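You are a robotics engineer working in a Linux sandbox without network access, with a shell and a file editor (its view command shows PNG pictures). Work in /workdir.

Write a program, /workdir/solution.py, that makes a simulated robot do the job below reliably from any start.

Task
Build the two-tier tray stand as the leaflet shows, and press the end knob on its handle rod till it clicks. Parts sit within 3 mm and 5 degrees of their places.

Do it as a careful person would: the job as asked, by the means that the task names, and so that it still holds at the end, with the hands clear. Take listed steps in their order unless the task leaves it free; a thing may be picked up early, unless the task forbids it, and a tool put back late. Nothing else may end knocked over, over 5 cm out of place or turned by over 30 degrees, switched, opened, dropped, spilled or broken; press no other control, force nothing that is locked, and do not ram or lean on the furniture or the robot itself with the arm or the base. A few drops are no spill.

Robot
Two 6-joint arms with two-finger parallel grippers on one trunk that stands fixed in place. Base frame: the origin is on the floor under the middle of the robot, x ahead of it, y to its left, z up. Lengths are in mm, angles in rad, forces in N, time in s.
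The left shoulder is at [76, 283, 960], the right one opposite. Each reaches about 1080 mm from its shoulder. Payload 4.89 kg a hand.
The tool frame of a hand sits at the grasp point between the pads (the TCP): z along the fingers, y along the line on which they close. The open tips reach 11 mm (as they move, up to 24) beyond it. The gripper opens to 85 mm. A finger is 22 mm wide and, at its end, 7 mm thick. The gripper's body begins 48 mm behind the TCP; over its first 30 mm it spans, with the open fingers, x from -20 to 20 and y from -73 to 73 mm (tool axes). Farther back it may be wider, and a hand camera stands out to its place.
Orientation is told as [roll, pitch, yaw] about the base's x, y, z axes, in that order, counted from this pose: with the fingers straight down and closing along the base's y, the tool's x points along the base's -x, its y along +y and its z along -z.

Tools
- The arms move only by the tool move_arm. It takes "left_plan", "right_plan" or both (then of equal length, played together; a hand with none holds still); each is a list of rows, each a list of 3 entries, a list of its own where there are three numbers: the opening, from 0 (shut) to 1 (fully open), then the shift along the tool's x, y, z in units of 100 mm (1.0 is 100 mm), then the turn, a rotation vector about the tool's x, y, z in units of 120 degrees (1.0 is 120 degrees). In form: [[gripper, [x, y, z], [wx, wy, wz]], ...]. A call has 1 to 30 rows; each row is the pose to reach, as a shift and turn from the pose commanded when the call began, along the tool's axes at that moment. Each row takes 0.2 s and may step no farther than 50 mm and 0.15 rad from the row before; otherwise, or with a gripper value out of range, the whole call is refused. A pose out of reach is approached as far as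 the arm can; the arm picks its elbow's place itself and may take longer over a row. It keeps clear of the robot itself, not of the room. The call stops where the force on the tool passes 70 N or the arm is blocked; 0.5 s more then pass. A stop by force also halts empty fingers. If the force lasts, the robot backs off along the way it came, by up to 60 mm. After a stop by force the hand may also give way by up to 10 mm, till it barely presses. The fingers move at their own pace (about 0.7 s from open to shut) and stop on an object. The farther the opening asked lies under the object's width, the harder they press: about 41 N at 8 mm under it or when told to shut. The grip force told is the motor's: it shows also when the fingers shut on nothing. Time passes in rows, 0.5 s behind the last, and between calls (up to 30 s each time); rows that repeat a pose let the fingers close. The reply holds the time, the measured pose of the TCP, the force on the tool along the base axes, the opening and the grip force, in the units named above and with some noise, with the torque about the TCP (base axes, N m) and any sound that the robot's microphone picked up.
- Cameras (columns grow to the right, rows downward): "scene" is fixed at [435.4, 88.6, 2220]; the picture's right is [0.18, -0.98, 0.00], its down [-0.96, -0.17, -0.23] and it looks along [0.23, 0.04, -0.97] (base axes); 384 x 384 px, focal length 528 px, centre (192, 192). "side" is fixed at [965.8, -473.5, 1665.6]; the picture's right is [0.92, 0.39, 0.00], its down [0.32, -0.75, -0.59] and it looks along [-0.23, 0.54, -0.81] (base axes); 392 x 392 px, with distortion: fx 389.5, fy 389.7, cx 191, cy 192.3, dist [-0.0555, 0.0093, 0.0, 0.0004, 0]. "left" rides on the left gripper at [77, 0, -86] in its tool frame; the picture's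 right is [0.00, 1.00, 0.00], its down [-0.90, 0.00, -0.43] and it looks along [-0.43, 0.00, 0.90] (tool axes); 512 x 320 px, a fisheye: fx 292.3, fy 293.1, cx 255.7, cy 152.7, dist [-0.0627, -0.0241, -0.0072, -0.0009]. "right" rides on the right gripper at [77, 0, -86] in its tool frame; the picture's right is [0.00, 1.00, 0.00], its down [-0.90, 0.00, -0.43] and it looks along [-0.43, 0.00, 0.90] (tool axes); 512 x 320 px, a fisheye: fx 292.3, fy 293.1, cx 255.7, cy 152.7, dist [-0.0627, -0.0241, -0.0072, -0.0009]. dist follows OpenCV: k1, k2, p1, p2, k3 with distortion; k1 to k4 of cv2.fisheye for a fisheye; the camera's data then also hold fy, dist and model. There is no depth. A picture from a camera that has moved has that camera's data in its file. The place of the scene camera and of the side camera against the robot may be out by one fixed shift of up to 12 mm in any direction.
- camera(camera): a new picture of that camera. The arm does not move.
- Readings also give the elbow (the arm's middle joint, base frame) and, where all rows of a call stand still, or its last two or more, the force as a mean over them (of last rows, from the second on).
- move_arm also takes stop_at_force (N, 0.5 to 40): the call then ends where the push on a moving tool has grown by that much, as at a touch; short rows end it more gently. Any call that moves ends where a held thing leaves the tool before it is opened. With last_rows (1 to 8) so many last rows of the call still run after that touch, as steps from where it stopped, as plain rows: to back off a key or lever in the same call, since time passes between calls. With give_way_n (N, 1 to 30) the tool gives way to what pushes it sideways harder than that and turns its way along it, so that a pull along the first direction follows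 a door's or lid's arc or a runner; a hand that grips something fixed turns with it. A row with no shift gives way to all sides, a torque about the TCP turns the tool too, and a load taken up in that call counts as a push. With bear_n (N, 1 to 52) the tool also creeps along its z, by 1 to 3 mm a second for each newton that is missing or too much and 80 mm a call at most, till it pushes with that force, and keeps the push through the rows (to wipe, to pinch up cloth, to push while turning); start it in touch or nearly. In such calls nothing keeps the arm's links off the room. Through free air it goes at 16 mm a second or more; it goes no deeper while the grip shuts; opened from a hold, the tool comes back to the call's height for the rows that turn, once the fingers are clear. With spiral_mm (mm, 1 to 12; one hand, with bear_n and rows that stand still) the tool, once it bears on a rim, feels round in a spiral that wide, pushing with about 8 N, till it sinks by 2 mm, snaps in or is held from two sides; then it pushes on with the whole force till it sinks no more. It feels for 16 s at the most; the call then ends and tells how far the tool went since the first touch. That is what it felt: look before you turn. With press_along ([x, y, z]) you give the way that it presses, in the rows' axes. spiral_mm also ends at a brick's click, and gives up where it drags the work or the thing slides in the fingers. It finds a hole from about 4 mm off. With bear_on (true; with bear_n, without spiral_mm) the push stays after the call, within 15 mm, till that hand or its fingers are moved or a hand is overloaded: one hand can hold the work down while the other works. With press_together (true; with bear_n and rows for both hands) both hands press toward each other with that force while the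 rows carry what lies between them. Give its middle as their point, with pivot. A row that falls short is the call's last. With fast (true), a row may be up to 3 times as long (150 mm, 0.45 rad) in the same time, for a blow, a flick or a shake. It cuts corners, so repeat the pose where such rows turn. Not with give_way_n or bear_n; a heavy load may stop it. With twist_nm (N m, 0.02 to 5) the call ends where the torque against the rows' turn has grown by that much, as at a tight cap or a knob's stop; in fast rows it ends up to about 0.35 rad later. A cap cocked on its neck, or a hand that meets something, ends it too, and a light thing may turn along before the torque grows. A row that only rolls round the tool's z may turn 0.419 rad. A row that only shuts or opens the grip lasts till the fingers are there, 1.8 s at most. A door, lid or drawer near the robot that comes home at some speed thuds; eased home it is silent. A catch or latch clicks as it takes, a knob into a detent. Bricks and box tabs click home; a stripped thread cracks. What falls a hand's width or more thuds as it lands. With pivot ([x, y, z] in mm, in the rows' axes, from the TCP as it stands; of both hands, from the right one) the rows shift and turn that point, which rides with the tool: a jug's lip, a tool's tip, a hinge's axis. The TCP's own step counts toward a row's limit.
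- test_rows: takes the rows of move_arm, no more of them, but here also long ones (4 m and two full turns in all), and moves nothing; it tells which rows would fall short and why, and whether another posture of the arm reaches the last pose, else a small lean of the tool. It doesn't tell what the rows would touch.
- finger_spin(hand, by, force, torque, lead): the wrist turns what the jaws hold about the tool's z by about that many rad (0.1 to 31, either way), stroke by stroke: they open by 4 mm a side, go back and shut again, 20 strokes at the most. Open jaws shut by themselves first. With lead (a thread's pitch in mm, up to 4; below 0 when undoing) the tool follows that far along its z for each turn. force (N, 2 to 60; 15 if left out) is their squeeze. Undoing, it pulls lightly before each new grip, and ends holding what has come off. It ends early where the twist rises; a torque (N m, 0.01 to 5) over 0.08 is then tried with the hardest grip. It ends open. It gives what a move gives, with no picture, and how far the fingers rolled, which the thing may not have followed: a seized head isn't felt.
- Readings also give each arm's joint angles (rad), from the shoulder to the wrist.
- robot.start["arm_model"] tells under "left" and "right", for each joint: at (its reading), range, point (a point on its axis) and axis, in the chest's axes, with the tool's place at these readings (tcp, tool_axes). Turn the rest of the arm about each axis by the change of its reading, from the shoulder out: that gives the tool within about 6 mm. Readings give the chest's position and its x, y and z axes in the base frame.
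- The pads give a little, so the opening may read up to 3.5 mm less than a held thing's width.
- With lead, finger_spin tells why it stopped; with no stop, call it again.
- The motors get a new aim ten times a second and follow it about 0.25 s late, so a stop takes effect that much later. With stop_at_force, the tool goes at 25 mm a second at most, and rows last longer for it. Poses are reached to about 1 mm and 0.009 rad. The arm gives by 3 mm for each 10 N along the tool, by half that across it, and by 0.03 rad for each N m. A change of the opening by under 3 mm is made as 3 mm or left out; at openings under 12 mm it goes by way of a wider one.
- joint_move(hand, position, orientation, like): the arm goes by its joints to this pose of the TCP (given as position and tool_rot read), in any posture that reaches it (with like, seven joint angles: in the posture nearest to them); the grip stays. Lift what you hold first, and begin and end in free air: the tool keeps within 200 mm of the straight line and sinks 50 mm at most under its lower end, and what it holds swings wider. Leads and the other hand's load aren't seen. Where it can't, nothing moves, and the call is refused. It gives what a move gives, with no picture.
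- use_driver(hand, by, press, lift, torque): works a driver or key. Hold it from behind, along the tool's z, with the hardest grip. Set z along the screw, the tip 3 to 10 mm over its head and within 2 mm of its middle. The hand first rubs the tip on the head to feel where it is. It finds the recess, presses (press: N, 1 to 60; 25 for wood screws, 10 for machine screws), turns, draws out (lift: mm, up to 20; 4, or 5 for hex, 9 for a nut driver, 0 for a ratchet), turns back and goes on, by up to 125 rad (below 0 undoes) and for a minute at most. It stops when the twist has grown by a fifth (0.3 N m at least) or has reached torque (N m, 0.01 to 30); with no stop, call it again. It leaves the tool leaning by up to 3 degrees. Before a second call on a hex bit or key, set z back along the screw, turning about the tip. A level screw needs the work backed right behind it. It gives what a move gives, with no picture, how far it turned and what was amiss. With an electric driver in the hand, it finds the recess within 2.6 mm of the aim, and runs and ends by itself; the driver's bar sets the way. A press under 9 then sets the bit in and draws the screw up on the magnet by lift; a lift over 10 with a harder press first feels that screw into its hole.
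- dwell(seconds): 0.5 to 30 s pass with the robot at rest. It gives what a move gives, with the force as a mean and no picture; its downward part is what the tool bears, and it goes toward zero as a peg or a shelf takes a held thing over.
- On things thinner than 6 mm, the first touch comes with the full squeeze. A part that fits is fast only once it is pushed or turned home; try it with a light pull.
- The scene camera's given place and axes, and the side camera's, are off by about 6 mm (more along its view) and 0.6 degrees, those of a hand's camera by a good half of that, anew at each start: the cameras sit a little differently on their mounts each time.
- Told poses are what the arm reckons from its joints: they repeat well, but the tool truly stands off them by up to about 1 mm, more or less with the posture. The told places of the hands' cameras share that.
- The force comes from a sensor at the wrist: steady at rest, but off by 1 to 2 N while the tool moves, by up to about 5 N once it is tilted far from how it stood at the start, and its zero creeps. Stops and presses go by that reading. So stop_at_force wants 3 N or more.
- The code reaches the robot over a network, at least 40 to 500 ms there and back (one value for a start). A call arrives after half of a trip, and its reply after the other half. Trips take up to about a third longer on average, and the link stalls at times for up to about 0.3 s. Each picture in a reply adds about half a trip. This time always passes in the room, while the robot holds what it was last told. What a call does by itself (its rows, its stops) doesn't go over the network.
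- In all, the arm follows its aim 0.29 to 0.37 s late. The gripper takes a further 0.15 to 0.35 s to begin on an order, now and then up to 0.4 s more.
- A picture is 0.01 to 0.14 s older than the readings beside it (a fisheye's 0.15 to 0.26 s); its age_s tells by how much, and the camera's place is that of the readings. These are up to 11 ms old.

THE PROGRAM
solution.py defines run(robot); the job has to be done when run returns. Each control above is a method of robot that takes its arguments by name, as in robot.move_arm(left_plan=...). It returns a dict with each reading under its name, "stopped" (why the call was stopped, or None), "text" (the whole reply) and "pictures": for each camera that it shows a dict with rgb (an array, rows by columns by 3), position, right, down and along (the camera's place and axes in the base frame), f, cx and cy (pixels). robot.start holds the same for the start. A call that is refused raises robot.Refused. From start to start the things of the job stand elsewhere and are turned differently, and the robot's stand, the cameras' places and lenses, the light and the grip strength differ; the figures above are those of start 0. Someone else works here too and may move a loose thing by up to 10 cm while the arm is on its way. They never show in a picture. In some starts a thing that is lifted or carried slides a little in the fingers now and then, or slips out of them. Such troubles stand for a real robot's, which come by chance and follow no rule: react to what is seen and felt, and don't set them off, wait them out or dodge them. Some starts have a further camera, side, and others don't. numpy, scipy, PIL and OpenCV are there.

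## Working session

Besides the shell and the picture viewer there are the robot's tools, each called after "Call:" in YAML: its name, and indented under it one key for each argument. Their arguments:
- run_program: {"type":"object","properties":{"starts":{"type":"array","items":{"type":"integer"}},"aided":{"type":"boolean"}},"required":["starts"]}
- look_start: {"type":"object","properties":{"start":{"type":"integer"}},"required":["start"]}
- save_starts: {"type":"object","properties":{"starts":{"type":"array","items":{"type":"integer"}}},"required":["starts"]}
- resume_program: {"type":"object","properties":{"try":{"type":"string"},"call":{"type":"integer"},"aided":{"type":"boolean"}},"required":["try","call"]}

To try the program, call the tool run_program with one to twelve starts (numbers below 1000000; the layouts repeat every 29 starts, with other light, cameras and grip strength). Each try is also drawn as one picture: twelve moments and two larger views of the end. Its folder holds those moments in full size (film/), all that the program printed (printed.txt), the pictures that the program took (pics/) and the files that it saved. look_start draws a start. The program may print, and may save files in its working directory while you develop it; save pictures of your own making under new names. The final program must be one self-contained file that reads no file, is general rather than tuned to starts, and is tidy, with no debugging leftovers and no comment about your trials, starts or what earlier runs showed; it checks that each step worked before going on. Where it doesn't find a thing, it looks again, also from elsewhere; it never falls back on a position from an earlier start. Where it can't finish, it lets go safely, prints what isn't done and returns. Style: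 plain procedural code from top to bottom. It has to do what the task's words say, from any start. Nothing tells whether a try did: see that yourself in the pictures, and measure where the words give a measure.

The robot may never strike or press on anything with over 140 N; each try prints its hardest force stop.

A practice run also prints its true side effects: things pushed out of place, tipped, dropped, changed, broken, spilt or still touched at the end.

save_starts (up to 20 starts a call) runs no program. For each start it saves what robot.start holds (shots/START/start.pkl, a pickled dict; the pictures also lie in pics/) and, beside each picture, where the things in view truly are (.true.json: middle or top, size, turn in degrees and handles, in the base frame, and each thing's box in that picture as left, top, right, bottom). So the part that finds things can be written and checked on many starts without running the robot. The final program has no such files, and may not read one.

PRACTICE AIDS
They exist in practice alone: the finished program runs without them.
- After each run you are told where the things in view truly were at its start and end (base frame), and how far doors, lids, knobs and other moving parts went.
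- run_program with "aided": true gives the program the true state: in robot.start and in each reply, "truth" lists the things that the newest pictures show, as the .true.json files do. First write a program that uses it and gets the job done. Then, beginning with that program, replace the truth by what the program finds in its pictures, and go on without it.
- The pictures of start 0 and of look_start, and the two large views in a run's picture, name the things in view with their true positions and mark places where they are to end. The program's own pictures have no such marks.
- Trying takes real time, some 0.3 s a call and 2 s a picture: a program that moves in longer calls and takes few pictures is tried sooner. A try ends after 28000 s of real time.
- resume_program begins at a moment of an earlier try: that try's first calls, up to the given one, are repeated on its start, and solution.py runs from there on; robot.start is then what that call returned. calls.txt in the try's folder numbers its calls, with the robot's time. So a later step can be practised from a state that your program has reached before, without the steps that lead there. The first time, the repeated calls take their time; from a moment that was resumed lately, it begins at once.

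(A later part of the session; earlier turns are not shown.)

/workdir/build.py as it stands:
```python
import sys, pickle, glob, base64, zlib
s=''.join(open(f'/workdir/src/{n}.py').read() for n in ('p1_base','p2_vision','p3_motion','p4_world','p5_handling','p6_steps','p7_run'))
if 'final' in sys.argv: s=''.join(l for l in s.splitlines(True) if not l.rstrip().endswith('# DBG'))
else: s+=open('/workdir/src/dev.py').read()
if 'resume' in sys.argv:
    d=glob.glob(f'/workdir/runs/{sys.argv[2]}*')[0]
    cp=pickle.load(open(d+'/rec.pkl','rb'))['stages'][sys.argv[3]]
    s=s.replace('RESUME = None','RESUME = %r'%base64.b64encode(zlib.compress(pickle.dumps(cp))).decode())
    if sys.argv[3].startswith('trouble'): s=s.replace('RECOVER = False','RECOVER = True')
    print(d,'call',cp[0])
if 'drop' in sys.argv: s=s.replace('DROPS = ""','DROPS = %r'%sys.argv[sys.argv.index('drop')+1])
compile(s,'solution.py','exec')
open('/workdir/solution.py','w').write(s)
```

```bash
cd /workdir && cat src/p6_steps.py src/p7_run.py src/dev.py
```

```text
# ---------------------------------------------------------------- step 1: the wide tray

ROD_TOOL = unit((0.56, 0, -0.83))              # the way the left tool points while it pushes the rod


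def meeting_place(slot, right_tool):
    """The pose nearest over a slot at which both hands reach an upright that leans to the left, or None."""
    for short in range(0, 160, 10):
        T = shift(-0.35 * short, -0.94 * short, FOOT + 50) @ slot @ turn(-X * 0.65)
        if reaches("right", shift(8, 8) @ T @ right_tool) and reaches("left", shift(8, -8) @ T @ BY_FACES):
            return T
    return None


def workable(stand):
    """Whether the arms reach all that they have to at a stand that lies so."""
    narrow_in_hand = tool_pose((-TRAY_SIDE["narrow"] + 15, 0, TOP + 70), -Z, X)
    rod_in_hand = tool_pose((0, SLOT + ROD + 31, HOLE), ROD_TOOL, np.cross(ROD_TOOL, Y))
    slots = [stand @ SEATS[side + " upright"] for side in SIDE]
    return (reaches("left", stand @ narrow_in_hand, stand @ rod_in_hand, *(T @ BY_FACES for T in slots))
            and all(meeting_place(T, by_edges(70)["T"]) is not None for T in slots))


def choose_site(tray, room, outline):
    """A free place where the tray lies square to the robot and both hands can work, or None if it lies well."""
    def cost(T):
        gap = room_at(room, at(T, outline))
        return (((T[0, 3] - 840) / 50) ** 2 + ((T[1, 3] - 100) / 70) ** 2 + (heading(T[:3, 0]) / 0.1) ** 2
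                + (max(0, 30 - gap) / 12) ** 2 + 100 * max(0, 7 - gap))

    sites = [shift(x, y, tray[2, 3]) @ turn(Z * yaw) for x in range(780, 960, 10) for y in range(-30, 260, 10)
             for yaw in (-0.3, -0.2, -0.1, 0.0, 0.1, 0.2, 0.3)]
    site = next(filter(workable, sorted(sites, key=cost)), tray)
    note("site", at(site), heading(site[:3, 0]), cost(site), "now", cost(tray), workable(tray))  # DBG
    return None if workable(tray) and cost(tray) < cost(site) + 1.5 else site


def set_wide_tray(name):
    stage("bearings")  # DBG
    if STATE["stand"] is None:
        get_bearings()
    stage("wide")  # DBG
    tray = locate("wide")
    room = room_map(tray)
    outline = box_points([((-85, -125, 0), (85, 125, 0)), ((-25, -143, 0), (25, 143, 0))], 10)
    site = choose_site(level(tray["T"]), room, outline)

    def ends_at(part, T):
        return site @ inverse(level(part["T"])) @ T

    def grasps(hand):
        return lambda part: [dict(grasp, cost=grasp["cost"] + (hand == "right")) for grasp in any_grasps(part)
                             if reaches(hand, ends_at(part, grasp["T"]))]

    if site is not None:
        hand = fetch("wide", {hand: grasps(hand) for hand in SIDE})
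        start = STATE["aim"][hand]
        end = at_height(ends_at(held_part(hand), start), start[2, 3])
        gap = min(room_at(room, at(T @ STATE["held"][hand][1], outline)) for T in path(hand, start, end, 10))
        up = shift(z=3 if gap > 6 else 52)
        note("carry wide", gap)  # DBG
        move(hand, up @ start, up @ end, shift(z=3) @ end, pace=15)
        push(hand, -Z, 4, 1.5, 6)
        tray = make_part("wide", held_part(hand)["T"], (3, 3, 1), (0.004, 0.004, 0.02))
        let_go(hand, opening(hand) + 16, 110)
        tray = look_again(tray, [look_from(hand, viewpoint(hand, middle(tray), 300, 0.0, 0.4))])
        if not tray or np.linalg.norm(at(tray["T"]) - at(site)) > 10:
            raise Trouble("the wide tray is not where it was put")
    STATE["stand"] = level(tray["T"])
    STATE["built"][name] = SEATS[name]


# ---------------------------------------------------------------- step 2: the uprights

def pick_upright():
    """The right hand takes an upright by its edges; one that it cannot get at, the left takes as it lies."""
    def left_grasps(part):
        return face_grasps(part) + [dict(grasp, cost=4) for grasp in edge_grasps(part, (190,), (1,))]

    hand = fetch("upright", {"right": lambda part: edge_grasps(part, (70, 50), (-1,)), "left": left_grasps})
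    in_hand = STATE["held"][hand][1]
    STATE["held"][hand] = ("upright", in_hand @ turn(Z * np.pi * (in_hand[2, 0] + in_hand[2, 1] < 0)))
    lift(hand, 60)


def hand_over(giver, meeting, grasp):
    """The giver brings the upright to the meeting pose, where the other hand takes it by the grasp."""
    taker = OTHER[giver]
    if meeting is None:
        raise Trouble("the hands cannot meet")
    park(taker)
    carry(giver, meeting)
    check_hold(giver, [look(giver)])
    move(giver, for_part(giver, meeting), pace=20)
    STATE["grip"][taker] = grasp["thickness"] + 26
    ready = held_part(giver)["T"] @ grasp["T"] @ shift(z=-55)
    before = ready @ shift(z=-90)
    check_hold(giver, [look_from(taker, aloft(taker, before, STATE["table"] + 300), before, ready), look(giver)])
    upright = held_part(giver)["T"]
    if np.linalg.norm(at(upright @ grasp["T"], -55 * Z) - at(ready)) > 15:
        raise Trouble("the upright has shifted in the fingers")
    move(taker, upright @ grasp["T"] @ shift(z=-45), upright @ grasp["T"], pace=12)
    set_grip(taker, 0)
    note("handover", opening(taker), force("left"), force("right"))  # DBG
    if not grasp["thickness"] - 4.5 < opening(taker) < grasp["thickness"] + 2:
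        raise Trouble(f"the {taker} hand did not get the upright")
    STATE["held"][taker] = ("upright", inverse(tool(taker)) @ upright)
    let_go(giver, opening(giver) + 20, 60)
    move(giver, shift(-40, 80 * SIDE[giver], 100) @ STATE["aim"][giver])


def set_upright(name):
    stage("fetch " + name)  # DBG
    if not STATE["held"]:
        pick_upright()
    if "left" in STATE["held"] and opening("left") > 20:
        hand_over("left", shift(730, -110, STATE["table"] + 110) @ turn(-X * np.pi / 2), by_edges(50))
    if "right" in STATE["held"]:
        hand_over("right", meeting_place(seat(name), inverse(STATE["held"]["right"][1])), make_grasp(0, BY_FACES, 10))
    stage("insert " + name)  # DBG
    over = shift(z=FOOT + 9)
    carry("left", shift(z=35) @ over @ seat(name))
    spots = [(at(SEATS[name], 56 * Z), 260, 1.3, 1.0)]
    measure_held("left", spots)
    move("left", *(for_part("left", shift(z=z) @ over @ seat(name)) for z in (35, 2)), pace=15, rest=1)
    for _ in range(5):
        line_up("left", spots, lambda: over @ seat(name))
        depth = push("left", -Z, 17, 1.5, 5) - 9
        if depth > 5:
            depth += push("left", -Z, FOOT + 1.5 - depth, 2.5, 10)
        if depth > FOOT - 1.5:
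            break
        move("left", shift(z=max(depth, 0) + 9) @ STATE["aim"]["left"], pace=5)
    else:
        raise Trouble("the upright does not go into its slot")
    let_go("left", 40, 70)
    check_seat(name, watch("right", spots) + [look("left")])


# ---------------------------------------------------------------- step 3: the narrow tray

def tongues():
    """A frame midway between the uprights' upper ends."""
    left, right = (at(placed(side + " upright"), TOP * Z) for side in SIDE)
    along = unit((left - right) * (1, 1, 0))
    return pose((left + right) / 2, np.column_stack([np.cross(along, Z), along, Z]))


def pick_narrow_tray():
    def held_wall_nearer(part, T):
        return part["T"] @ turn(Z * np.pi * (at(inverse(part["T"]) @ T)[0] > 0))

    def grasps(part):
        over = shift(z=30) @ tongues()
        return [g for g in wall_grasps(part) if reaches("left", over @ inverse(held_wall_nearer(part, g["T"])) @ g["T"])]

    fetch("narrow", {"left": grasps})
    STATE["held"]["left"] = ("narrow", inverse(tool("left")) @ held_wall_nearer(held_part("left"), tool("left")))
    lift("left", 55)


def set_narrow_tray(name):
    stage("fetch narrow")  # DBG
    if not STATE["held"]:
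        pick_narrow_tray()
    carry("left", shift(z=30) @ tongues())
    stage("insert narrow")  # DBG
    check_hold("left", [look("left")])
    move("left", for_part("left", shift(z=14) @ tongues()), pace=10)
    spots = [((0, -100, 215), 250, 1.0, 1.35), ((0, 70, 205), 310, 0.35, 1.5)]
    travel_down = TOP - SHOULDER
    for _ in range(5):
        line_up("left", spots, lambda: shift(z=8) @ tongues())
        depth = push("left", -Z, 16, 1.2, 4) - 8
        if depth > 5:
            depth += push("left", -Z, travel_down + 1.5 - depth, 4, 8)
        if depth > travel_down - 2:
            break
        move("left", shift(z=max(depth, 0) + 8) @ STATE["aim"]["left"], pace=5)
    else:
        raise Trouble("the narrow tray does not go over the uprights")
    let_go("left", 32, 130)
    check_seat(name, watch("right", [((0, 0, 130), 330, 0.5, 1.15)]) + [look("left")])


# ---------------------------------------------------------------- step 4: the rod

def hole(side):
    return at(placed(side + " upright"), HOLE * Z)


def rod_line():
    """A frame on the line through both holes: its origin on the left upright's outer face, z to the left."""
    along = unit(hole("left") - hole("right"))
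    return pose(hole("left") + 5 * along) @ swing(Z, along)


def head_grasps(rod):
    """Grasps across the rod's head with which the left hand can push it home."""
    def serves(T):
        return reaches("left", *(spun(rod_line() @ shift(z=z), T, ROD_TOOL) @ T for z in (0, -SHAFT)))

    return [grasp for grasp in rod_grasps(rod, SHAFT + 14.5, 26) if serves(inverse(rod["T"]) @ grasp["T"])]


def rod_goal(beyond):
    """The held rod on the line through the holes, its tip so far beyond the left upright's outer face."""
    return spun(rod_line() @ shift(z=-beyond), inverse(STATE["held"]["left"][1]), ROD_TOOL)


def rod_depth():
    """How far the held rod's tip is beyond the left upright's outer face."""
    return -at(inverse(rod_line()) @ held_part("left")["T"])[2]


def hole_spots(side):
    return [((0, SLOT * SIDE[side] + 25, 206), 230, 0.2 * SIDE[side], tilt) for tilt in (1.3, 0.55)]


def thread(side):
    """Bring the rod's tip through the hole of the upright on this side."""
    face = 0.0 if side == "left" else 2 * SLOT
    for _ in range(4):
        line_up("left", hole_spots(side), lambda: rod_goal(face - 7))
        way = -rod_line()[:3, 2]
        went = push("left", way, 21, 2, 4)
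        measure_held("left", hole_spots(side))
        note("threaded", side, rod_depth() - face, at(inverse(placed(side + " upright")) @ held_part("left")["T"]))  # DBG
        if rod_depth() - face > 7.5:
            return
        move("left", pose(-went * way) @ STATE["aim"]["left"], pace=4)
    raise Trouble(f"the rod does not go into the {side} upright's hole")


def set_rod(name):
    stage("fetch rod")  # DBG
    if not STATE["held"]:
        fetch("rod", {"left": head_grasps})
        lift("left", 65)
    carry("left", rod_goal(-25))
    check_hold("left", [look("left")])
    move("left", for_part("left", rod_goal(-22)), pace=15, rest=1)
    stage("insert rod")  # DBG
    thread("left")
    watch("right", hole_spots("right")[:1])
    push("left", -held_part("left")["T"][:3, 2], 2 * SLOT - 10 - rod_depth(), 5, 6)
    stage("second hole")  # DBG
    thread("right")
    push("left", -rod_line()[:3, 2], SHAFT - rod_depth(), 1.5, 5)
    let_go("left", 44, 70)
    check_seat(name, watch("right", [((0, -SLOT + 30, 190), 240, 0.3, 1.0)]) + [look("left")])


# ---------------------------------------------------------------- step 5: the knob

KNOB_TOOL = unit((0.35, 0, -0.94))             # the side from which the right tool holds the knob


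def rod_tip():
    """A frame at the rod's tip, z pointing on to the right."""
    return placed("rod") @ turn(X * np.pi)


def knob_goal(gap):
    return spun(rod_tip() @ shift(z=gap), inverse(STATE["held"]["right"][1]), KNOB_TOOL)


def back_rod():
    """Put the left hand's shut fingers behind the rod's head."""
    fingers = tool_pose((-11, 0, ROD + 11), X, -Y)
    T = spun(placed("rod"), fingers, ROD_TOOL) @ fingers
    STATE["grip"]["left"] = 0
    move("left", T @ shift(45, 0, -110), T @ shift(x=35))
    move("left", T, pace=6, rest=1)


def press_knob():
    """Slip the knob over the rod's tip and press the hands together. Returns whether it went home."""
    way = -rod_tip()[:3, 2]
    unloaded = force("right")
    push("right", way, at(inverse(rod_tip()) @ held_part("right")["T"])[2] + 8, 3, 8)
    move("right", STATE["aim"]["right"], rest=2)
    note("knob on", force("right") - unloaded, at(inverse(rod_tip()) @ held_part("right")["T"]))  # DBG
    if at(inverse(rod_tip()) @ held_part("right")["T"])[2] > -5:
        return False
    start = dict(STATE["aim"])
    for step in range(1, 16):
        play({"right": [pose((2 + 1.2 * step) * way) @ start["right"]] * 3, "left": [pose(-1.2 * step * way) @ start["left"]] * 3})
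        note("press", step, at(inverse(rod_tip()) @ held_part("right")["T"]), force("right") - unloaded, force("left"), at(tool("left")))  # DBG
        home = any(sound in STATE["reading"]["text"] for sound in ("snap", "click")) or (unloaded - force("right")) @ way > 25
        if home:
            break
    eased = pose((at(tool("right")) - at(start["right"])) @ way * way) @ start["right"]
    play({"right": [eased] * 3, "left": [start["left"]] * 3})
    note("unloaded", force("right") - unloaded, force("left"), at(inverse(rod_tip()) @ held_part("right")["T"]))  # DBG
    return home


def set_knob(name):
    stage("fetch knob")  # DBG
    if not STATE["held"]:
        fetch("knob", {"right": knob_grasps})
        if tool("right")[1, 3] < STATE["stand"][1, 3] - 30:
            back_rod()
        lift("right", 32)
    carry("right", knob_goal(36))
    if parked("left"):
        back_rod()
    stage("press knob")  # DBG
    move("right", for_part("right", knob_goal(20)), pace=10, rest=1)
    line_up("right", [], lambda: knob_goal(20))
    home = press_knob()
    note("clicked", home)  # DBG
    move("left", STATE["aim"]["left"] @ shift(x=20), STATE["aim"]["left"] @ shift(20, 0, -70), pace=15)
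    if not home:
        raise Trouble("the knob did not click")
    let_go("right", 44, 60)
    check_seat(name, watch("right", [((0, -SLOT - 10, 190), 230, 0.4, 1.1)]))


# ---------------------------------------------------------------- after a trouble

def clear_hands():
    """Bring the empty hands away from the work; a part that is still held is drawn out of the stand."""
    if len(STATE["held"]) > 1:
        note_loose("right")
    for hand in SIDE:
        if hand in STATE["held"] and STATE["held"][hand][0] == "wide":
            push(hand, -Z, held_part(hand)["T"][2, 3] - STATE["table"] + 1, 3, 6)
            note_loose(hand)
        if hand not in STATE["held"] and not parked(hand):
            let_go(hand, min(85, opening(hand) + 18), 50)
            park(hand)
    for hand in STATE["held"]:
        if on_its_way_in(held_part(hand)):
            withdraw(hand)


def review_stand(name):
    """See whether the stand has moved, and whether the part that was lost has dropped into its seat."""
    views = look_closely(at(STATE["stand"], (0, 0, 150)))
    park(onlooker(at(STATE["stand"])))
    MODELS["stand"] = stand_model(STATE["built"])
    stand = make_part("stand", STATE["stand"], (4, 4, 1), (0.002, 0.002, 0.03))
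    fit([stand], views, slack=(0.7, 0.003))
    if stand["score"] < 0.8:
        poses = strewn("stand", STATE["stand"], at(STATE["stand"]), 300000)
        stand = max([stand] + best_fits("stand", poses[poses[:, 0, 0] > 0], views, []), key=evidence)
    if not convincing(stand):
        raise Trouble("the stand is not to be seen")
    STATE["stand"] = at_height(level(stand["T"]), STATE["table"])
    measure(views)
    if not STATE["held"] and name != "knob":
        with contextlib.suppress(Trouble):
            check_seat(name, views)


def recover(name, failures):
    """Clear the hands and take stock. A part that has given trouble twice is laid down and picked up anew."""
    clear_hands()
    if STATE["built"]:
        review_stand(name)
    unworkable = list(STATE["built"]) == ["wide"] and not workable(STATE["stand"])
    for hand in list(STATE["held"]):
        if failures % 2 == 0 or unworkable or STATE["makeshift"]:
            survey()
            put_down(hand, room_map(held_part(hand)))
    if unworkable:
        STATE["leads"]["wide"] = [make_part("wide", STATE["stand"], 3, 0.02)]
        STATE["built"] = {}


def give_up():
    """Let go of whatever is held, on a free place if there is one, else where it first finds a rest."""
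    with contextlib.suppress(*TROUBLES):
        clear_hands()
        for hand in list(STATE["held"]):
            survey()
            put_down(hand, room_map(held_part(hand)))
    for hand in list(STATE["held"]):
        with contextlib.suppress(*TROUBLES):
            push(hand, -Z, tool(hand)[2, 3] - STATE["table"], 5, 4)
            let_go(hand, min(85, opening(hand) + 18), 60)


# ---------------------------------------------------------------- the job

STEPS = {"wide": set_wide_tray, "left upright": set_upright, "right upright": set_upright,
         "narrow": set_narrow_tray, "rod": set_rod, "knob": set_knob}
TROUBLES = (Trouble, ValueError)


def wake(robot):
    STATE.update(robot=robot, reading=robot.start, table=740.0, tint={}, grip={hand: 85.0 for hand in SIDE},
                 mount={hand: np.eye(4) for hand in SIDE}, stand=None, built={}, held={}, blocked=[], makeshift=False)
    views = {hand: make_view(robot.start["pictures"][hand], np.eye(4), []) for hand in SIDE}
    STATE["aim"] = {hand: tool(hand) for hand in SIDE}
    STATE["camera"] = {hand: inverse(tool(hand)) @ views[hand]["T"] for hand in SIDE}
    STATE["wall"] = find_wall([views["left"]])
    note("wall", STATE["wall"])  # DBG


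def not_done():
    return [name for name in STEPS if name not in STATE["built"]]


def run(robot):
    wake(robot)
    failures, shaken = dict.fromkeys(STEPS, 0), False
    while not_done() and max(failures.values()) < 6:
        name = not_done()[0]
        try:
            if shaken:
                recover(name, failures[name])
            else:
                STEPS[name](name)
            shaken = False
        except TROUBLES as trouble:
            note("TROUBLE", name, trouble, "" if isinstance(trouble, Trouble) else traceback.format_exc())  # DBG
            stage("trouble %s %d" % (name, failures[name]))  # DBG
            print(f"{name}: {trouble}")
            failures[name] += 1
            shaken = True
    if not_done():
        give_up()
        print("Not done:", ", ".join(not_done()))
    for hand in SIDE:
        with contextlib.suppress(*TROUBLES):
            park(hand)
    stage("end")  # DBG


# ================================================================ development only
import pickle, os, copy, traceback, time
np.set_printoptions(suppress=True, precision=3, linewidth=200)
LOG = open("log.txt", "w")
REC = dict(views=[], fits=[], kept={}, stages={})
CALLS = [0]
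def _fmt(a):
    if isinstance(a, (float, np.floating)): return "%.2f" % a
    if isinstance(a, np.ndarray): return str(a.round(4 if np.abs(a).max() < 0.1 else 2).tolist())
    if isinstance(a, (list, tuple)): return "(" + " ".join(map(_fmt, a)) + ")"
    if isinstance(a, dict): return " ".join("%s:%s" % (k, _fmt(v)) for k, v in a.items())
    return str(a)
def note(*a):
    print("%d/f%d" % (CALLS[0], len(REC["fits"]) - 1), *map(_fmt, a), file=LOG, flush=True)
def keep(name, v): REC["kept"][name] = v
def stage(name):
    note("=== stage", name, "t", STATE["reading"].get("time_s"))
    cp = {k: copy.deepcopy(v) for k, v in STATE.items() if k not in ("robot", "reading", "views", "close_views")}
    for k in ("views", "close_views"):
        cp[k] = [dict(REC["views"][v["id"]], T=v["T"]) for v in STATE.get(k, [])]
    REC["stages"].setdefault(name, (CALLS[0], cp))
RESUME = None
_wake = wake
def wake(robot):
    if RESUME is None: return _wake(robot)
    import base64, zlib
    CALLS[0], cp = pickle.loads(zlib.decompress(base64.b64decode(RESUME)))
    STATE.update(cp, robot=robot, reading=robot.start)
    for k in ("views", "close_views"):
        STATE[k] = []
        for r in cp[k]:
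            v = make_view(r["picture"], np.eye(4), r["hands"], r["tint"]); v["T"] = r["T"]; v["id"] = len(REC["views"])
            REC["views"].append(r); STATE[k].append(v)
    if "left_position" not in robot.start: STATE["reading"] = robot.dwell(seconds=0.5)
    STATE.setdefault("makeshift", False)
    if RECOVER: recover(not_done()[0], 1)
RECOVER = False
class _Link:
    def __init__(s, r): s.r = r; s.start = r.start; s.Refused = r.Refused
    def __getattr__(s, n):
        def f(*a, **k):
            CALLS[0] += 1
            out = getattr(s.r, n)(*a, **k)
            extra = [l for l in out.get("text", "").split("\n") if l and not l.startswith(("time_s", "left_", "right_", "chest", "left joints", "right joints", "taken"))]
            if out.get("stopped") or extra: note("  !", n, out.get("stopped"), extra)
            return out
        return f
_view_of, _fit, _run = view_of, fit, run
def view_of(camera, picture):
    v = _view_of(camera, picture); v["id"] = len(REC["views"])
    REC["views"].append(dict(picture=picture, hands=v["hands"], tint=v["tint"], camera=camera, call=CALLS[0], T=v["T"]))
    return v
def fit(parts, views, **o):
    before = copy.deepcopy(parts)
    out = _fit(parts, views, **o)
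    REC["fits"].append(dict(before=before, after=copy.deepcopy(parts), views=[(v["id"], v["T"]) for v in views], options=copy.deepcopy(o), built=list(STATE["built"])))
    return out
def run(robot):
    t0 = time.time()
    try: _run(_Link(robot))
    except Exception:
        note(traceback.format_exc()); print(traceback.format_exc()[-300:])
    finally:
        note("done", STATE["reading"].get("time_s"), "real", time.time() - t0, "cpu", time.process_time())
        pickle.dump(REC, open("rec.pkl", "wb"))
DROPS = ""
_play, _HOLD = play, {}
def play(plans, **o):
    if DROPS and not _HOLD:
        r = STATE["robot"].start
        rng = np.random.default_rng(int(abs(r["left_position"][1] * 10 + r["right_position"][0] * 1000)) + len(DROPS))
        for item in DROPS.split(","):
            kind, hand, chance, low, high = item.split(":")
            _HOLD[kind, hand] = rng.uniform(float(low), float(high)) if rng.random() < float(chance) else 1e9
        note("DROP PLAN", _HOLD)
    for hand, (kind, _) in list(STATE["held"].items()):
        if (kind, hand) in _HOLD and list(plans) == [hand] and len(STATE["held"]) == 1:
            _HOLD[kind, hand] -= len(plans[hand])
            if _HOLD[kind, hand] < 0:
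                k = max(1, len(plans[hand]) + int(_HOLD[kind, hand])); _HOLD[kind, hand] = 1e9
                _play({hand: plans[hand][:k]}, **o)
                note("TEST DROP", kind, hand, middle(held_part(hand)), held_part(hand)["T"][:3, 2])
                row = lambda w: {hand + "_plan": [[min(1, w / 85), [0, 0, 0], [0, 0, 0]]]}
                STATE["robot"].move_arm(**row(opening(hand) + 14)); STATE["robot"].move_arm(**row(0))
                _play({hand: [STATE["aim"][hand]]})
                return _play({hand: plans[hand][k - 1:]}, **o)
    return _play(plans, **o)
_look = look
def look(camera):
    out = STATE["robot"].camera(camera=camera); v = view_of(camera, out["pictures"][camera])
    REC["views"][-1]["truth"] = out.get("truth")
    return v
```

Call:
resume_program:
  try: "016_start19"
  call: 148
  aided: true

```text
start 19: the program ran to its end; ended at 867 s after 228 calls; force stops 0; side effects: none; picture: runs/020_start19/film.png
truly, at the start (base frame, mm): wide pine tray middle [825.0, 166.0, 758.0], turned 79.0 degrees; narrow pine tray middle [793.0, 500.0, 758.0], turned 163.0 degrees; pine upright middle [842.0, -102.0, 761.0], turned -179.0 degrees; pine upright middle [843.0, -192.0, 761.0], turned -179.0 degrees; handle rod middle [660.0, 171.0, 764.0], turned -174.0 degrees; end knob middle [667.0, -34.0, 751.0], turned 24.0 degrees; rod rest middle [658.0, 178.0, 752.0], turned -84.0 degrees; batten rest middle [849.0, -147.0, 748.0], turned -89.0 degrees
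truly, at the end (base frame, mm): wide pine tray middle [834.0, 95.0, 758.0], turned 91.0 degrees; narrow pine tray middle [834.0, 95.0, 883.0], turned -89.0 degrees; pine upright middle [837.0, -36.0, 855.0], turned -89.0 degrees; pine upright middle [831.0, 226.0, 855.0], turned -89.0 degrees; handle rod middle [834.0, 100.0, 945.0], turned 1.0 degrees; end knob middle [837.0, -54.0, 945.0], turned -179.0 degrees; rod rest middle [658.0, 178.0, 752.0], turned -84.0 degrees
```

```bash
cd /workdir && grep -E "TROUBLE|MOVED|BLOCKED|DROP|located|grasp|put down|make way|seated|clicked|in hand|hold unclear|gripped|  ! " runs/020*/log.txt | cut -c1-220 | head -70
```

```text
171/f25 located narrow [907.81, 316.91, 757.55] [0.0, 0.0, -1.0] [0.7, 0.71, 0.0] 0.87
171/f25   grasp 50.00 None
185/f25   grasp 21.20 (left [807.28, 416.22, 768.12] [0.21, -0.21, -0.96] [0.68, -0.67, 0.3] 66)
194/f28 gripped narrow 49.90 [-1.0, 0.6, 1.2] [0.31, -1.27, -0.36]
201/f29   hold unclear 0.13 226.81
201/f38   in hand left narrow change [5.72, -1.2, 9.33] [0.0042, -0.0779, 0.0048] 0.86 213.91
201/f38   grasp 7.94 (left [834.0, 483.5, 775.56] [0.0, 0.0, -1.0] [-1.0, 0.0, 0.0] 25.00)
201/f38 put down narrow [834.0, 428.0, 758.56] [0.0, 0.0, 1.0]
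215/f40 located narrow [835.65, 429.06, 757.14] [-0.0, -0.0, 1.0] [-0.0, 1.0, 0.0] 0.98
215/f40   grasp 7.95 (left [835.49, 484.53, 774.25] [0.0, 0.0, -1.0] [-1.0, -0.0, -0.0] 25.00)
223/f43 gripped narrow 8.80 [-0.2, 0.5, 1.7] [-1.01, -0.01, -0.01]
225/f44   in hand left narrow change [0.0, 0.36, 0.22] [-0.0067, 0.0002, 0.0003] 0.87 134.80
227/f45   in hand left narrow change [0.0, 0.23, 0.93] [0.0044, -0.0038, 0.0026] 0.91 137.50
233/f47   in hand left narrow change [-1.22, -1.0, -1.61] [0.0026, 0.0076, -0.0022] 0.92 594.74
241/f49   in hand left narrow change [-0.14, -0.25, -0.06] [-0.0016, 0.0002, 0.0007] 0.85 712.24
251/f51 seated narrow [0.01, -0.66, 1.06] [0.0002, -0.0043, 0.0017]
251/f51 located rod [658.91, 172.22, 759.13] [-0.11, 0.99, 0.0] [-0.0, 0.0, -1.0] 0.91
251/f51   grasp 0.00 (left [643.08, 316.35, 773.88] [-0.0, 0.0, -1.0] [-0.11, 0.99, 0.0] 42)
261/f54 gripped rod 25.50 [-0.4, 0.1, 1.1] [0.68, 0.54, 0.97]
263/f55   in hand left rod change [0.29, 0.06, -1.41] [0.0, 0.0027, 0.0005] 0.74 45.20
265/f56   in hand left rod change [-0.03, -0.29, -0.7] [0.0004, -0.0014, -0.0041] 0.77 43.20
271/f58   in hand left rod change [-0.11, 0.56, -1.12] [-0.001, -0.0055, -0.0008] 0.86 411.56
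278/f60   in hand left rod change [0.0, 0.11, -0.15] [-0.0002, 0.0011, -0.0011] 0.85 426.10
287/f62   in hand left rod change [-0.07, 0.31, -0.24] [-0.0006, 0.0013, -0.0] 0.85 426.62
296/f64   in hand left rod change [-0.1, 0.14, -0.4] [-0.0002, 0.0028, 0.0028] 0.89 417.42
305/f66   in hand left rod change [0.0514, -0.0669, -0.0109] [0.0001, 0.0009, -0.0009] 0.90 391.31
312/f68 seated rod [-0.57, 0.5, 0.95] [-0.0005, 0.0, -0.0006]
319/f82 located knob [668.72, -34.41, 753.03] [-0.02, -0.0, 1.0] [1.0, -0.0, 0.02] 0.80
319/f82   grasp 0.00 (right [668.17, -42.91, 769.63] [0.03, 0.63, -0.77] [0.02, 0.77, 0.63] 42)
323/f84 MOVED?
338/f272 located knob [674.44, 22.97, 750.61] [-0.01, 0.01, 1.0] [1.0, 0.0, 0.01] 0.82
338/f272   grasp 0.04 (right [672.55, 14.79, 767.28] [0.14, 0.61, -0.78] [0.15, 0.77, 0.63] 42)
348/f275 gripped knob 25.30 [-1.4, 2.0, 0.3] [0.81, -0.45, 0.23]
352/f276   in hand right knob change [0.07, 0.59, -0.43] [-0.0009, 0.0007, -0.0001] 0.77 21.20
357/f278   in hand right knob change [-0.62, -1.5, 0.62] [0.0029, -0.0048, -0.0002] 0.64 20.20
367/f278   ! move_arm None (heard: snap)
368/f278 clicked True
374/f280 seated knob [-2.13, 0.33, -0.84] [0.0009, -0.0029, 0.0003]
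```

View /workdir/runs/020_start19/film.png

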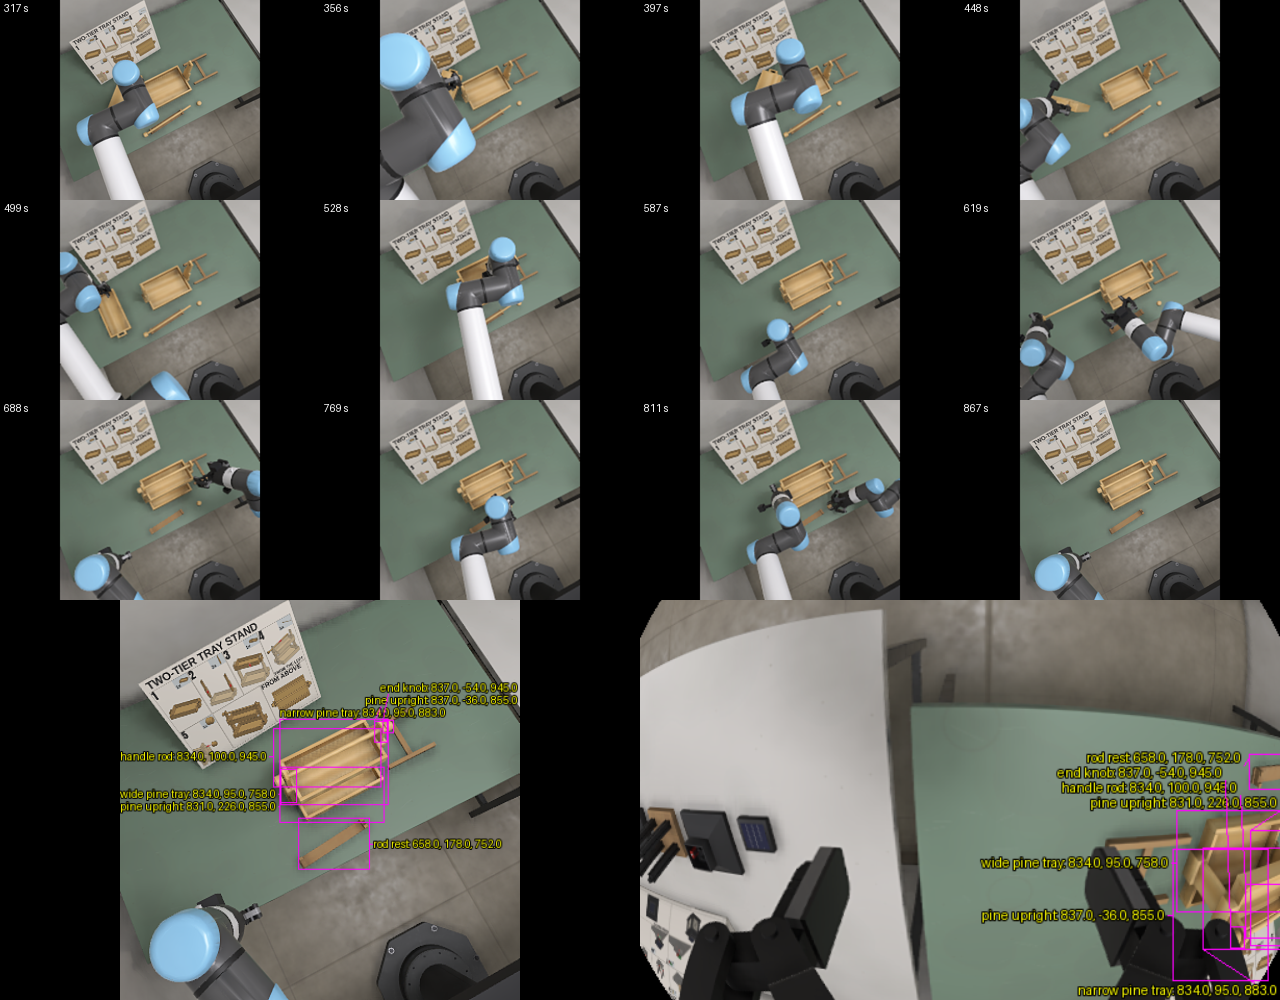

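```bash
cd /workdir && cp -r src src_020 && python3 build.py resume 017_start19 "trouble narrow 0"
```

```text
/workdir/runs/017_start19 call 152
```

Call:
resume_program:
  try: "017_start19"
  call: 152
  aided: true

```text
start 19: the program ran to its end; ended at 766 s after 203 calls; force stops 0; side effects: none; picture: runs/021_start19/film.png
truly, at the start (base frame, mm): wide pine tray middle [825.0, 166.0, 758.0], turned 79.0 degrees; narrow pine tray middle [793.0, 500.0, 758.0], turned 163.0 degrees; pine upright middle [842.0, -102.0, 761.0], turned -179.0 degrees; pine upright middle [843.0, -192.0, 761.0], turned -179.0 degrees; handle rod middle [660.0, 171.0, 764.0], turned -174.0 degrees; end knob middle [667.0, -34.0, 751.0], turned 24.0 degrees; rod rest middle [658.0, 178.0, 752.0], turned -84.0 degrees; batten rest middle [849.0, -147.0, 748.0], turned -89.0 degrees
truly, at the end (base frame, mm): wide pine tray middle [840.0, 88.0, 758.0], turned 91.0 degrees; narrow pine tray middle [840.0, 88.0, 883.0], turned 90.0 degrees; pine upright middle [841.0, -43.0, 855.0], turned -90.0 degrees; pine upright middle [839.0, 219.0, 855.0], turned -89.0 degrees; handle rod middle [840.0, 92.0, 945.0], turned 1.0 degrees; end knob middle [841.0, -61.0, 945.0], turned -179.0 degrees; rod rest middle [659.0, 178.0, 752.0], turned -84.0 degrees
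```

```bash
cd /workdir && grep -E "TROUBLE|MOVED|BLOCKED|DROP|located|grasp|put down|make way|seated|clicked|hold unclear|gripped|  ! " runs/021*/log.txt | cut -c1-200 | head -16; python3 build.py resume 016_start24 "trouble knob 0"
```

```text
175/f30 located narrow [903.19, 289.7, 800.85] [-0.2, 0.91, 0.37] [-0.08, 0.36, -0.93] 0.86
175/f30   grasp 50.00 None
189/f30   grasp 5.40 (left [773.58, 274.62, 816.54] [0.12, -0.55, -0.83] [-0.18, 0.81, -0.56] 43.50)
197/f33 gripped narrow 27.50 [0.4, 1.4, -0.8] [-0.23, 1.04, 0.2]
199/f34   hold unclear 0.61 167.59
199/f43   grasp 7.72 (left [806.25, 355.94, 775.72] [0.0, 0.0, -1.0] [-0.87, 0.5, 0.0] 25.00)
199/f43 put down narrow [834.0, 404.0, 758.72] [0.0, 0.0, 1.0]
201/f44   hold unclear 0.66 150.28
214/f55 located narrow [836.37, 404.7, 757.46] [-0.0, -0.0, 1.0] [0.5, 0.87, 0.0] 0.99
214/f55   grasp 7.74 (left [808.61, 356.63, 774.42] [0.0, 0.0, -1.0] [-0.87, 0.5, -0.0] 25.00)
222/f58 gripped narrow 8.80 [-0.9, 0.8, 1.1] [-1.42, 0.48, 0.24]
247/f66 seated narrow [0.65, -0.54, 1.42] [-0.0007, -0.0125, -0.0013]
247/f66 located rod [658.98, 172.23, 759.58] [-0.11, 0.99, -0.0] [0.0, -0.0, -1.0] 0.92
247/f66   grasp 0.00 (left [643.19, 316.37, 774.31] [0.0, -0.0, -1.0] [-0.11, 0.99, -0.0] 42)
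256/f69 gripped rod 25.50 [-0.7, 0.5, 0.9] [0.06, 1.03, 0.29]
313/f85 seated rod [-0.73, 0.34, 1.52] [-0.0029, 0.0032, -0.0003]
/workdir/runs/016_start24 call 340
```

Call:
resume_program:
  try: "016_start24"
  call: 340
  aided: true

```text
start 24: the program ran to its end; ended at 1075 s after 160 calls; force stops 0; side effects: none; picture: runs/022_start24/film.png
truly, at the start (base frame, mm): wide pine tray middle [824.0, 83.0, 758.0], turned -95.0 degrees; narrow pine tray middle [841.0, 452.0, 758.0], turned 83.0 degrees; pine upright middle [852.0, -208.0, 761.0], turned -175.0 degrees; pine upright middle [859.0, -298.0, 761.0], turned -175.0 degrees; handle rod middle [668.0, 101.0, 764.0], turned -173.0 degrees; end knob middle [951.0, -106.0, 751.0], turned 125.0 degrees; batten rest middle [862.0, -253.0, 748.0], turned -85.0 degrees; rod rest middle [666.0, 108.0, 752.0], turned -83.0 degrees
truly, at the end (base frame, mm): wide pine tray middle [839.0, 258.0, 758.0], turned -95.0 degrees; narrow pine tray middle [838.0, 257.0, 883.0], turned 85.0 degrees; pine upright middle [827.0, 127.0, 855.0], turned -95.0 degrees; pine upright middle [850.0, 387.0, 855.0], turned -95.0 degrees; handle rod middle [839.0, 261.0, 945.0], turned 175.0 degrees; end knob middle [825.0, 107.0, 945.0], turned -5.0 degrees
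knob: the part slipped out of the right hand
```

```bash
cd /workdir && grep -E "TROUBLE|MOVED|BLOCKED|DROP|located|grasp|put down|make way|seated|clicked|hold unclear|gripped|  ! |carry|in hand" runs/022*/log.txt | cut -c1-200 | head -50
```

```text
375/f206 located knob [967.04, 71.52, 751.27] [-0.27, -0.96, 0.02] [-0.96, 0.27, 0.0] 0.67
375/f206   grasp 50.00 None
389/f206   grasp 50.00 None
389/f206   grasp 50.00 None
389/f206   grasp 50.00 None
389/f206   grasp 7.58 (right [959.04, 57.68, 763.95] [0.39, 0.68, -0.62] [0.31, 0.54, 0.78] 42)
389/f206 make way 180
413/f222 located knob [966.24, 71.89, 751.96] [-0.28, -0.96, 0.01] [-0.83, 0.24, 0.5] 0.79
413/f222   grasp 50.00 None
427/f222   grasp 4.32 (right [958.24, 58.04, 764.64] [0.39, 0.68, -0.62] [0.31, 0.54, 0.78] 42)
436/f225 gripped knob 26.10 [0.0, 1.5, 1.6] [-0.54, 0.12, 0.18]
437/f225   ! move_arm stopped in row 5 (right hand): the held thing left the tool; the commanded pose is now the measured one (stopped in row 5 (right hand): the held thing left the tool; the commande
437/f225 TROUBLE knob the part slipped out of the right hand 
462/f424 located knob [834.43, -137.0, 752.9] [-0.75, 0.66, -0.02] [0.56, 0.66, 0.5] 0.75
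462/f424   grasp 1.24 (right [821.72, -125.95, 763.08] [0.6, -0.52, -0.61] [-0.46, 0.4, -0.79] 42)
470/f427 gripped knob 26.10 [-0.4, 0.0, 1.0] [-0.15, -0.14, 0.41]
475/f428   in hand right knob change [-0.53, 0.36, -0.65] [-0.0002, -0.0026, 0.0003] 0.81 21.20
475/f428   carry at 804.14 0
479/f430   in hand right knob change [0.3, -1.04, -1.33] [0.0011, -0.0004, -0.0014] 0.67 21.20
490/f430   ! move_arm None (heard: snap)
491/f430 clicked True
497/f432 seated knob [-1.18, 0.34, 0.61] [-0.0006, -0.0023, -0.0003]
```

View /workdir/runs/022_start24/film.png

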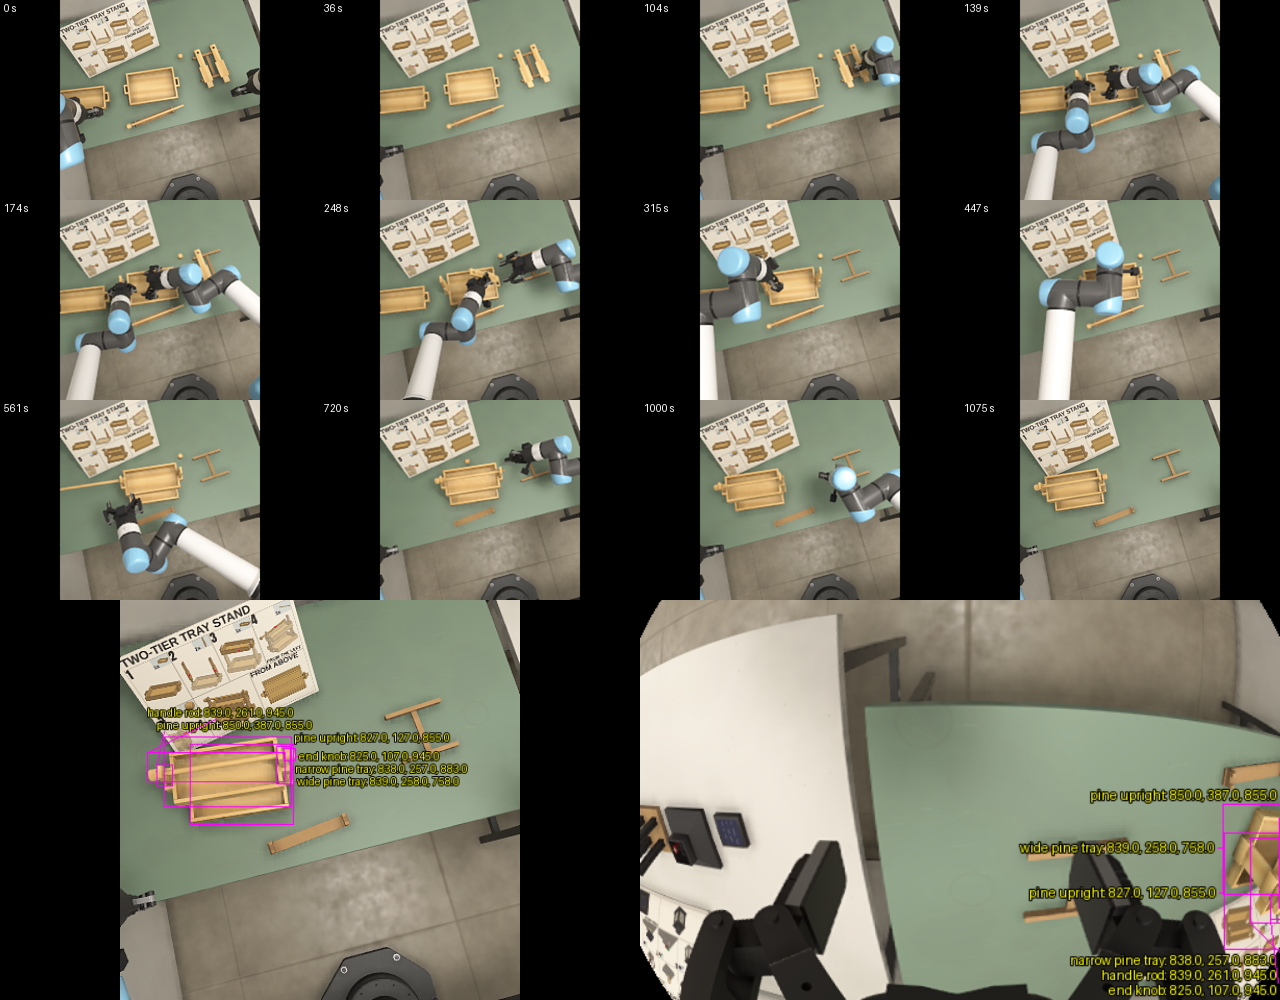

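```bash
cd /workdir && python3 build.py resume 017_start5 "trouble knob 0"
```

```text
/workdir/runs/017_start5 call 341
```

Call:
resume_program:
  try: "017_start5"
  call: 341
  aided: true

```text
start 5: the program ran to its end; ended at 3052 s after 545 calls; force stops 0; side effects: none; picture: runs/023_start5/film.png
truly, at the start (base frame, mm): wide pine tray middle [880.0, 144.0, 758.0], turned -90.0 degrees; narrow pine tray middle [887.0, 438.0, 758.0], turned -25.0 degrees; pine upright middle [731.0, -140.0, 761.0], turned -151.0 degrees; pine upright middle [775.0, -219.0, 761.0], turned -151.0 degrees; handle rod middle [666.0, 180.0, 764.0], turned -180.0 degrees; end knob middle [912.0, -49.0, 751.0], turned 131.0 degrees; batten rest middle [759.0, -177.0, 748.0], turned -61.0 degrees; rod rest middle [666.0, 186.0, 752.0], turned -90.0 degrees
truly, at the end (base frame, mm): wide pine tray middle [839.0, 180.0, 758.0], turned -90.0 degrees; narrow pine tray middle [838.0, 179.0, 883.0], turned 90.0 degrees; pine upright middle [839.0, 310.0, 855.0], turned -90.0 degrees; pine upright middle [838.0, 49.0, 855.0], turned -90.0 degrees; handle rod middle [838.0, 184.0, 945.0], turned 0.0 degrees; end knob middle [784.0, -19.0, 755.0], turned -10.0 degrees; rod rest middle [666.0, 186.0, 752.0], turned -90.0 degrees
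knob: no knob is to be seen
knob: no knob is to be seen
knob: no knob is to be seen
knob: no knob is to be seen
knob: no knob is to be seen
knob: no knob is to be seen
Not done: knob
```

```bash
cd /workdir && grep -vE "candidate|measured|parts " runs/023*/log.txt | cut -c1-160 | head -70
```

```text
356/f2 === stage fetch knob t 831.50
362/f3   tried knob [817.07, -296.96, 985.27] [-0.03, -0.76, -0.65] 0.25 46.01
362/f4   tried knob [824.59, -40.11, 994.56] [0.03, -0.99, 0.11] 0.38 105.90
362/f5   tried knob [817.36, -299.09, 984.43] [0.04, -0.83, -0.55] 0.18 45.70
362/f6   tried knob [824.91, -39.78, 994.12] [0.02, -0.99, 0.11] 0.38 105.73
362/f7   tried knob [817.31, -296.85, 984.84] [-0.03, -0.86, -0.5] 0.24 45.85
362/f8   tried knob [817.39, -298.89, 985.0] [0.22, -0.91, -0.36] 0.20 45.20
362/f9   tried knob [814.19, -292.81, 988.62] [0.06, -0.82, -0.57] 0.16 46.53
362/f10   tried knob [820.34, -279.85, 998.0] [0.18, -0.93, -0.33] 0.04 37.84
368/f12   tried knob [871.94, -66.72, 752.44] [0.0, 0.0, 1.0] 0.00 98.51 0.74
368/f14   tried knob [871.94, -66.72, 752.44] [-1.0, -0.0, 0.0] 0.00 89.26 0.21
368/f16   tried knob [871.94, -66.72, 752.44] [-0.87, -0.5, -0.0] 0.00 89.13 0.28
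368/f18   tried knob [871.95, -66.72, 752.44] [-0.5, -0.87, 0.0] 0.00 89.41 0.14
368/f20   tried knob [871.93, -66.72, 752.44] [-0.0, -1.0, 0.0] 0.00 89.50 0.15
368/f22   tried knob [871.95, -66.73, 752.44] [-0.5, 0.87, 0.0] 0.00 90.33 0.03
368/f24   tried knob [871.94, -66.72, 752.44] [-0.87, 0.5, -0.0] 0.00 89.21 0.15
368/f25   tried knob [782.48, -20.93, 755.38] [-0.17, -0.75, 0.63] 0.61 95.25
368/f26   tried knob [782.31, -19.8, 756.43] [-0.04, -0.46, 0.89] 0.54 91.50
368/f27   tried knob [782.31, -20.14, 756.42] [-0.07, -0.44, 0.9] 0.55 92.51
368/f29   tried knob [781.67, -20.74, 758.81] [0.0, -0.01, 1.0] 0.53 100.54 2.82
368/f31   tried knob [782.32, -18.53, 752.99] [-0.99, -0.12, 0.0] 0.48 80.05 0.06
368/f33   tried knob [780.74, -19.72, 753.44] [0.88, 0.48, -0.0] 0.52 87.88 0.00
368/f35   tried knob [782.84, -22.32, 758.5] [-0.5, -0.86, 0.0] 0.50 91.28 0.26
368/f37   tried knob [784.88, -15.48, 750.74] [-0.01, -1.0, 0.0] 0.39 77.63 0.43
368/f39   tried knob [782.99, -13.43, 748.35] [0.41, -0.91, 0.01] 0.42 64.98 0.43
368/f41   tried knob [782.13, -21.11, 755.47] [0.93, -0.36, -0.0] 0.50 89.14 -0.10
368/f43   tried knob [782.81, -17.38, 753.41] [0.66, -0.08, 0.74] 0.46 82.10 1.27
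368/f45   tried knob [781.88, -19.08, 752.91] [0.42, 0.6, 0.68] 0.54 81.26 0.21
368/f47   tried knob [782.36, -19.4, 753.95] [0.07, 0.66, 0.75] 0.60 83.13 0.25
368/f49   tried knob [782.0, -19.76, 756.21] [-0.39, 0.65, 0.65] 0.57 84.35 0.27
368/f51   tried knob [781.98, -18.93, 752.73] [-0.7, 0.13, 0.71] 0.46 88.68 1.10
368/f53   tried knob [783.32, -19.56, 755.63] [0.25, 0.78, -0.57] 0.74 91.52 0.71
368/f55   tried knob [783.23, -19.51, 755.49] [0.18, 0.8, -0.58] 0.74 91.65 0.72
368/f57   tried knob [783.56, -20.6, 755.45] [0.51, -0.55, 0.67] 0.48 93.15 1.66
368/f59   tried knob [781.66, -20.74, 758.84] [0.0, -0.01, 1.0] 0.53 100.56 2.83
368/f61   tried knob [782.36, -18.5, 752.9] [-0.99, -0.13, -0.0] 0.47 78.69 0.06
368/f63   tried knob [780.73, -19.73, 753.52] [0.88, 0.48, -0.0] 0.51 87.89 0.00
368/f65   tried knob [782.48, -17.53, 753.21] [-0.54, -0.84, -0.02] 0.50 80.53 0.15
368/f67   tried knob [784.06, -15.45, 751.93] [0.04, -1.0, -0.01] 0.39 77.37 0.40
368/f69   tried knob [782.97, -14.09, 749.24] [0.42, -0.91, 0.0] 0.39 66.22 0.41
368/f71   tried knob [782.13, -21.12, 755.51] [0.93, -0.36, -0.0] 0.50 89.15 -0.10
368/f73   tried knob [782.02, -18.5, 753.18] [0.94, 0.27, 0.21] 0.42 84.11 0.00
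368/f75   tried knob [781.88, -19.1, 752.99] [0.42, 0.6, 0.68] 0.55 81.25 0.21
368/f77   tried knob [782.35, -19.41, 754.01] [0.07, 0.66, 0.75] 0.60 83.13 0.25
368/f79   tried knob [782.04, -19.75, 756.24] [-0.37, 0.66, 0.66] 0.56 84.39 0.28
368/f81   tried knob [781.95, -18.95, 752.73] [-0.69, 0.14, 0.71] 0.48 88.68 1.10
368/f83   tried knob [783.45, -19.66, 755.58] [0.35, 0.73, -0.59] 0.73 93.23 0.72
368/f85   tried knob [783.23, -19.52, 755.54] [0.19, 0.8, -0.57] 0.74 91.67 0.72
368/f87   tried knob [781.55, -18.95, 754.15] [-0.29, 0.68, -0.67] 0.59 86.64 0.75
368/f88   tried knob [783.03, -19.57, 755.69] [0.15, 0.74, -0.65] 0.74 91.38
368/f89   tried knob [782.85, -20.35, 755.46] [-0.19, -0.79, 0.58] 0.60 92.74
368/f90   tried knob [783.41, -19.61, 755.25] [0.18, 0.73, -0.66] 0.72 91.68
368/f91   tried knob [783.17, -19.2, 755.31] [0.16, 0.76, -0.64] 0.75 89.70
368/f93   tried knob [781.65, -20.59, 758.6] [-0.0, -0.01, 1.0] 0.54 100.53 2.84
368/f95   tried knob [782.62, -18.53, 752.91] [-0.99, -0.13, -0.0] 0.49 81.47 0.06
368/f97   tried knob [780.67, -18.66, 753.23] [0.92, 0.4, -0.01] 0.50 86.35 0.00
368/f99   tried knob [782.45, -17.41, 752.33] [-0.63, -0.77, -0.01] 0.42 79.65 0.16
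368/f101   tried knob [785.65, -14.52, 748.67] [0.0, -1.0, 0.02] 0.41 69.38 0.50
368/f103   tried knob [783.34, -13.57, 749.31] [0.41, -0.91, 0.0] 0.39 64.74 0.44
368/f105   tried knob [782.13, -21.03, 755.41] [0.93, -0.36, -0.0] 0.50 89.14 -0.10
368/f107   tried knob [781.65, -18.73, 753.21] [0.75, 0.38, 0.54] 0.51 85.09 0.13
368/f109   tried knob [781.88, -19.07, 752.89] [0.42, 0.6, 0.68] 0.54 81.10 0.21
368/f111   tried knob [782.35, -19.38, 753.84] [0.07, 0.66, 0.75] 0.60 83.11 0.25
368/f113   tried knob [782.01, -19.75, 756.11] [-0.34, 0.66, 0.66] 0.60 84.65 0.28
368/f115   tried knob [780.66, -16.85, 752.43] [-0.78, 0.3, 0.55] 0.37 78.85 0.21
368/f117   tried knob [783.34, -19.56, 755.63] [0.27, 0.78, -0.57] 0.74 91.53 0.72
368/f119   tried knob [783.24, -19.5, 755.45] [0.18, 0.8, -0.57] 0.74 91.63 0.72
368/f121   tried knob [783.49, -20.28, 755.85] [0.48, -0.45, 0.76] 0.47 93.40 1.84
368/f123   tried knob [781.66, -20.71, 758.77] [-0.0, -0.01, 1.0] 0.54 100.54 2.84
368/f125   tried knob [782.61, -17.74, 752.82] [-0.99, -0.13, -0.0] 0.42 78.47 0.07
```

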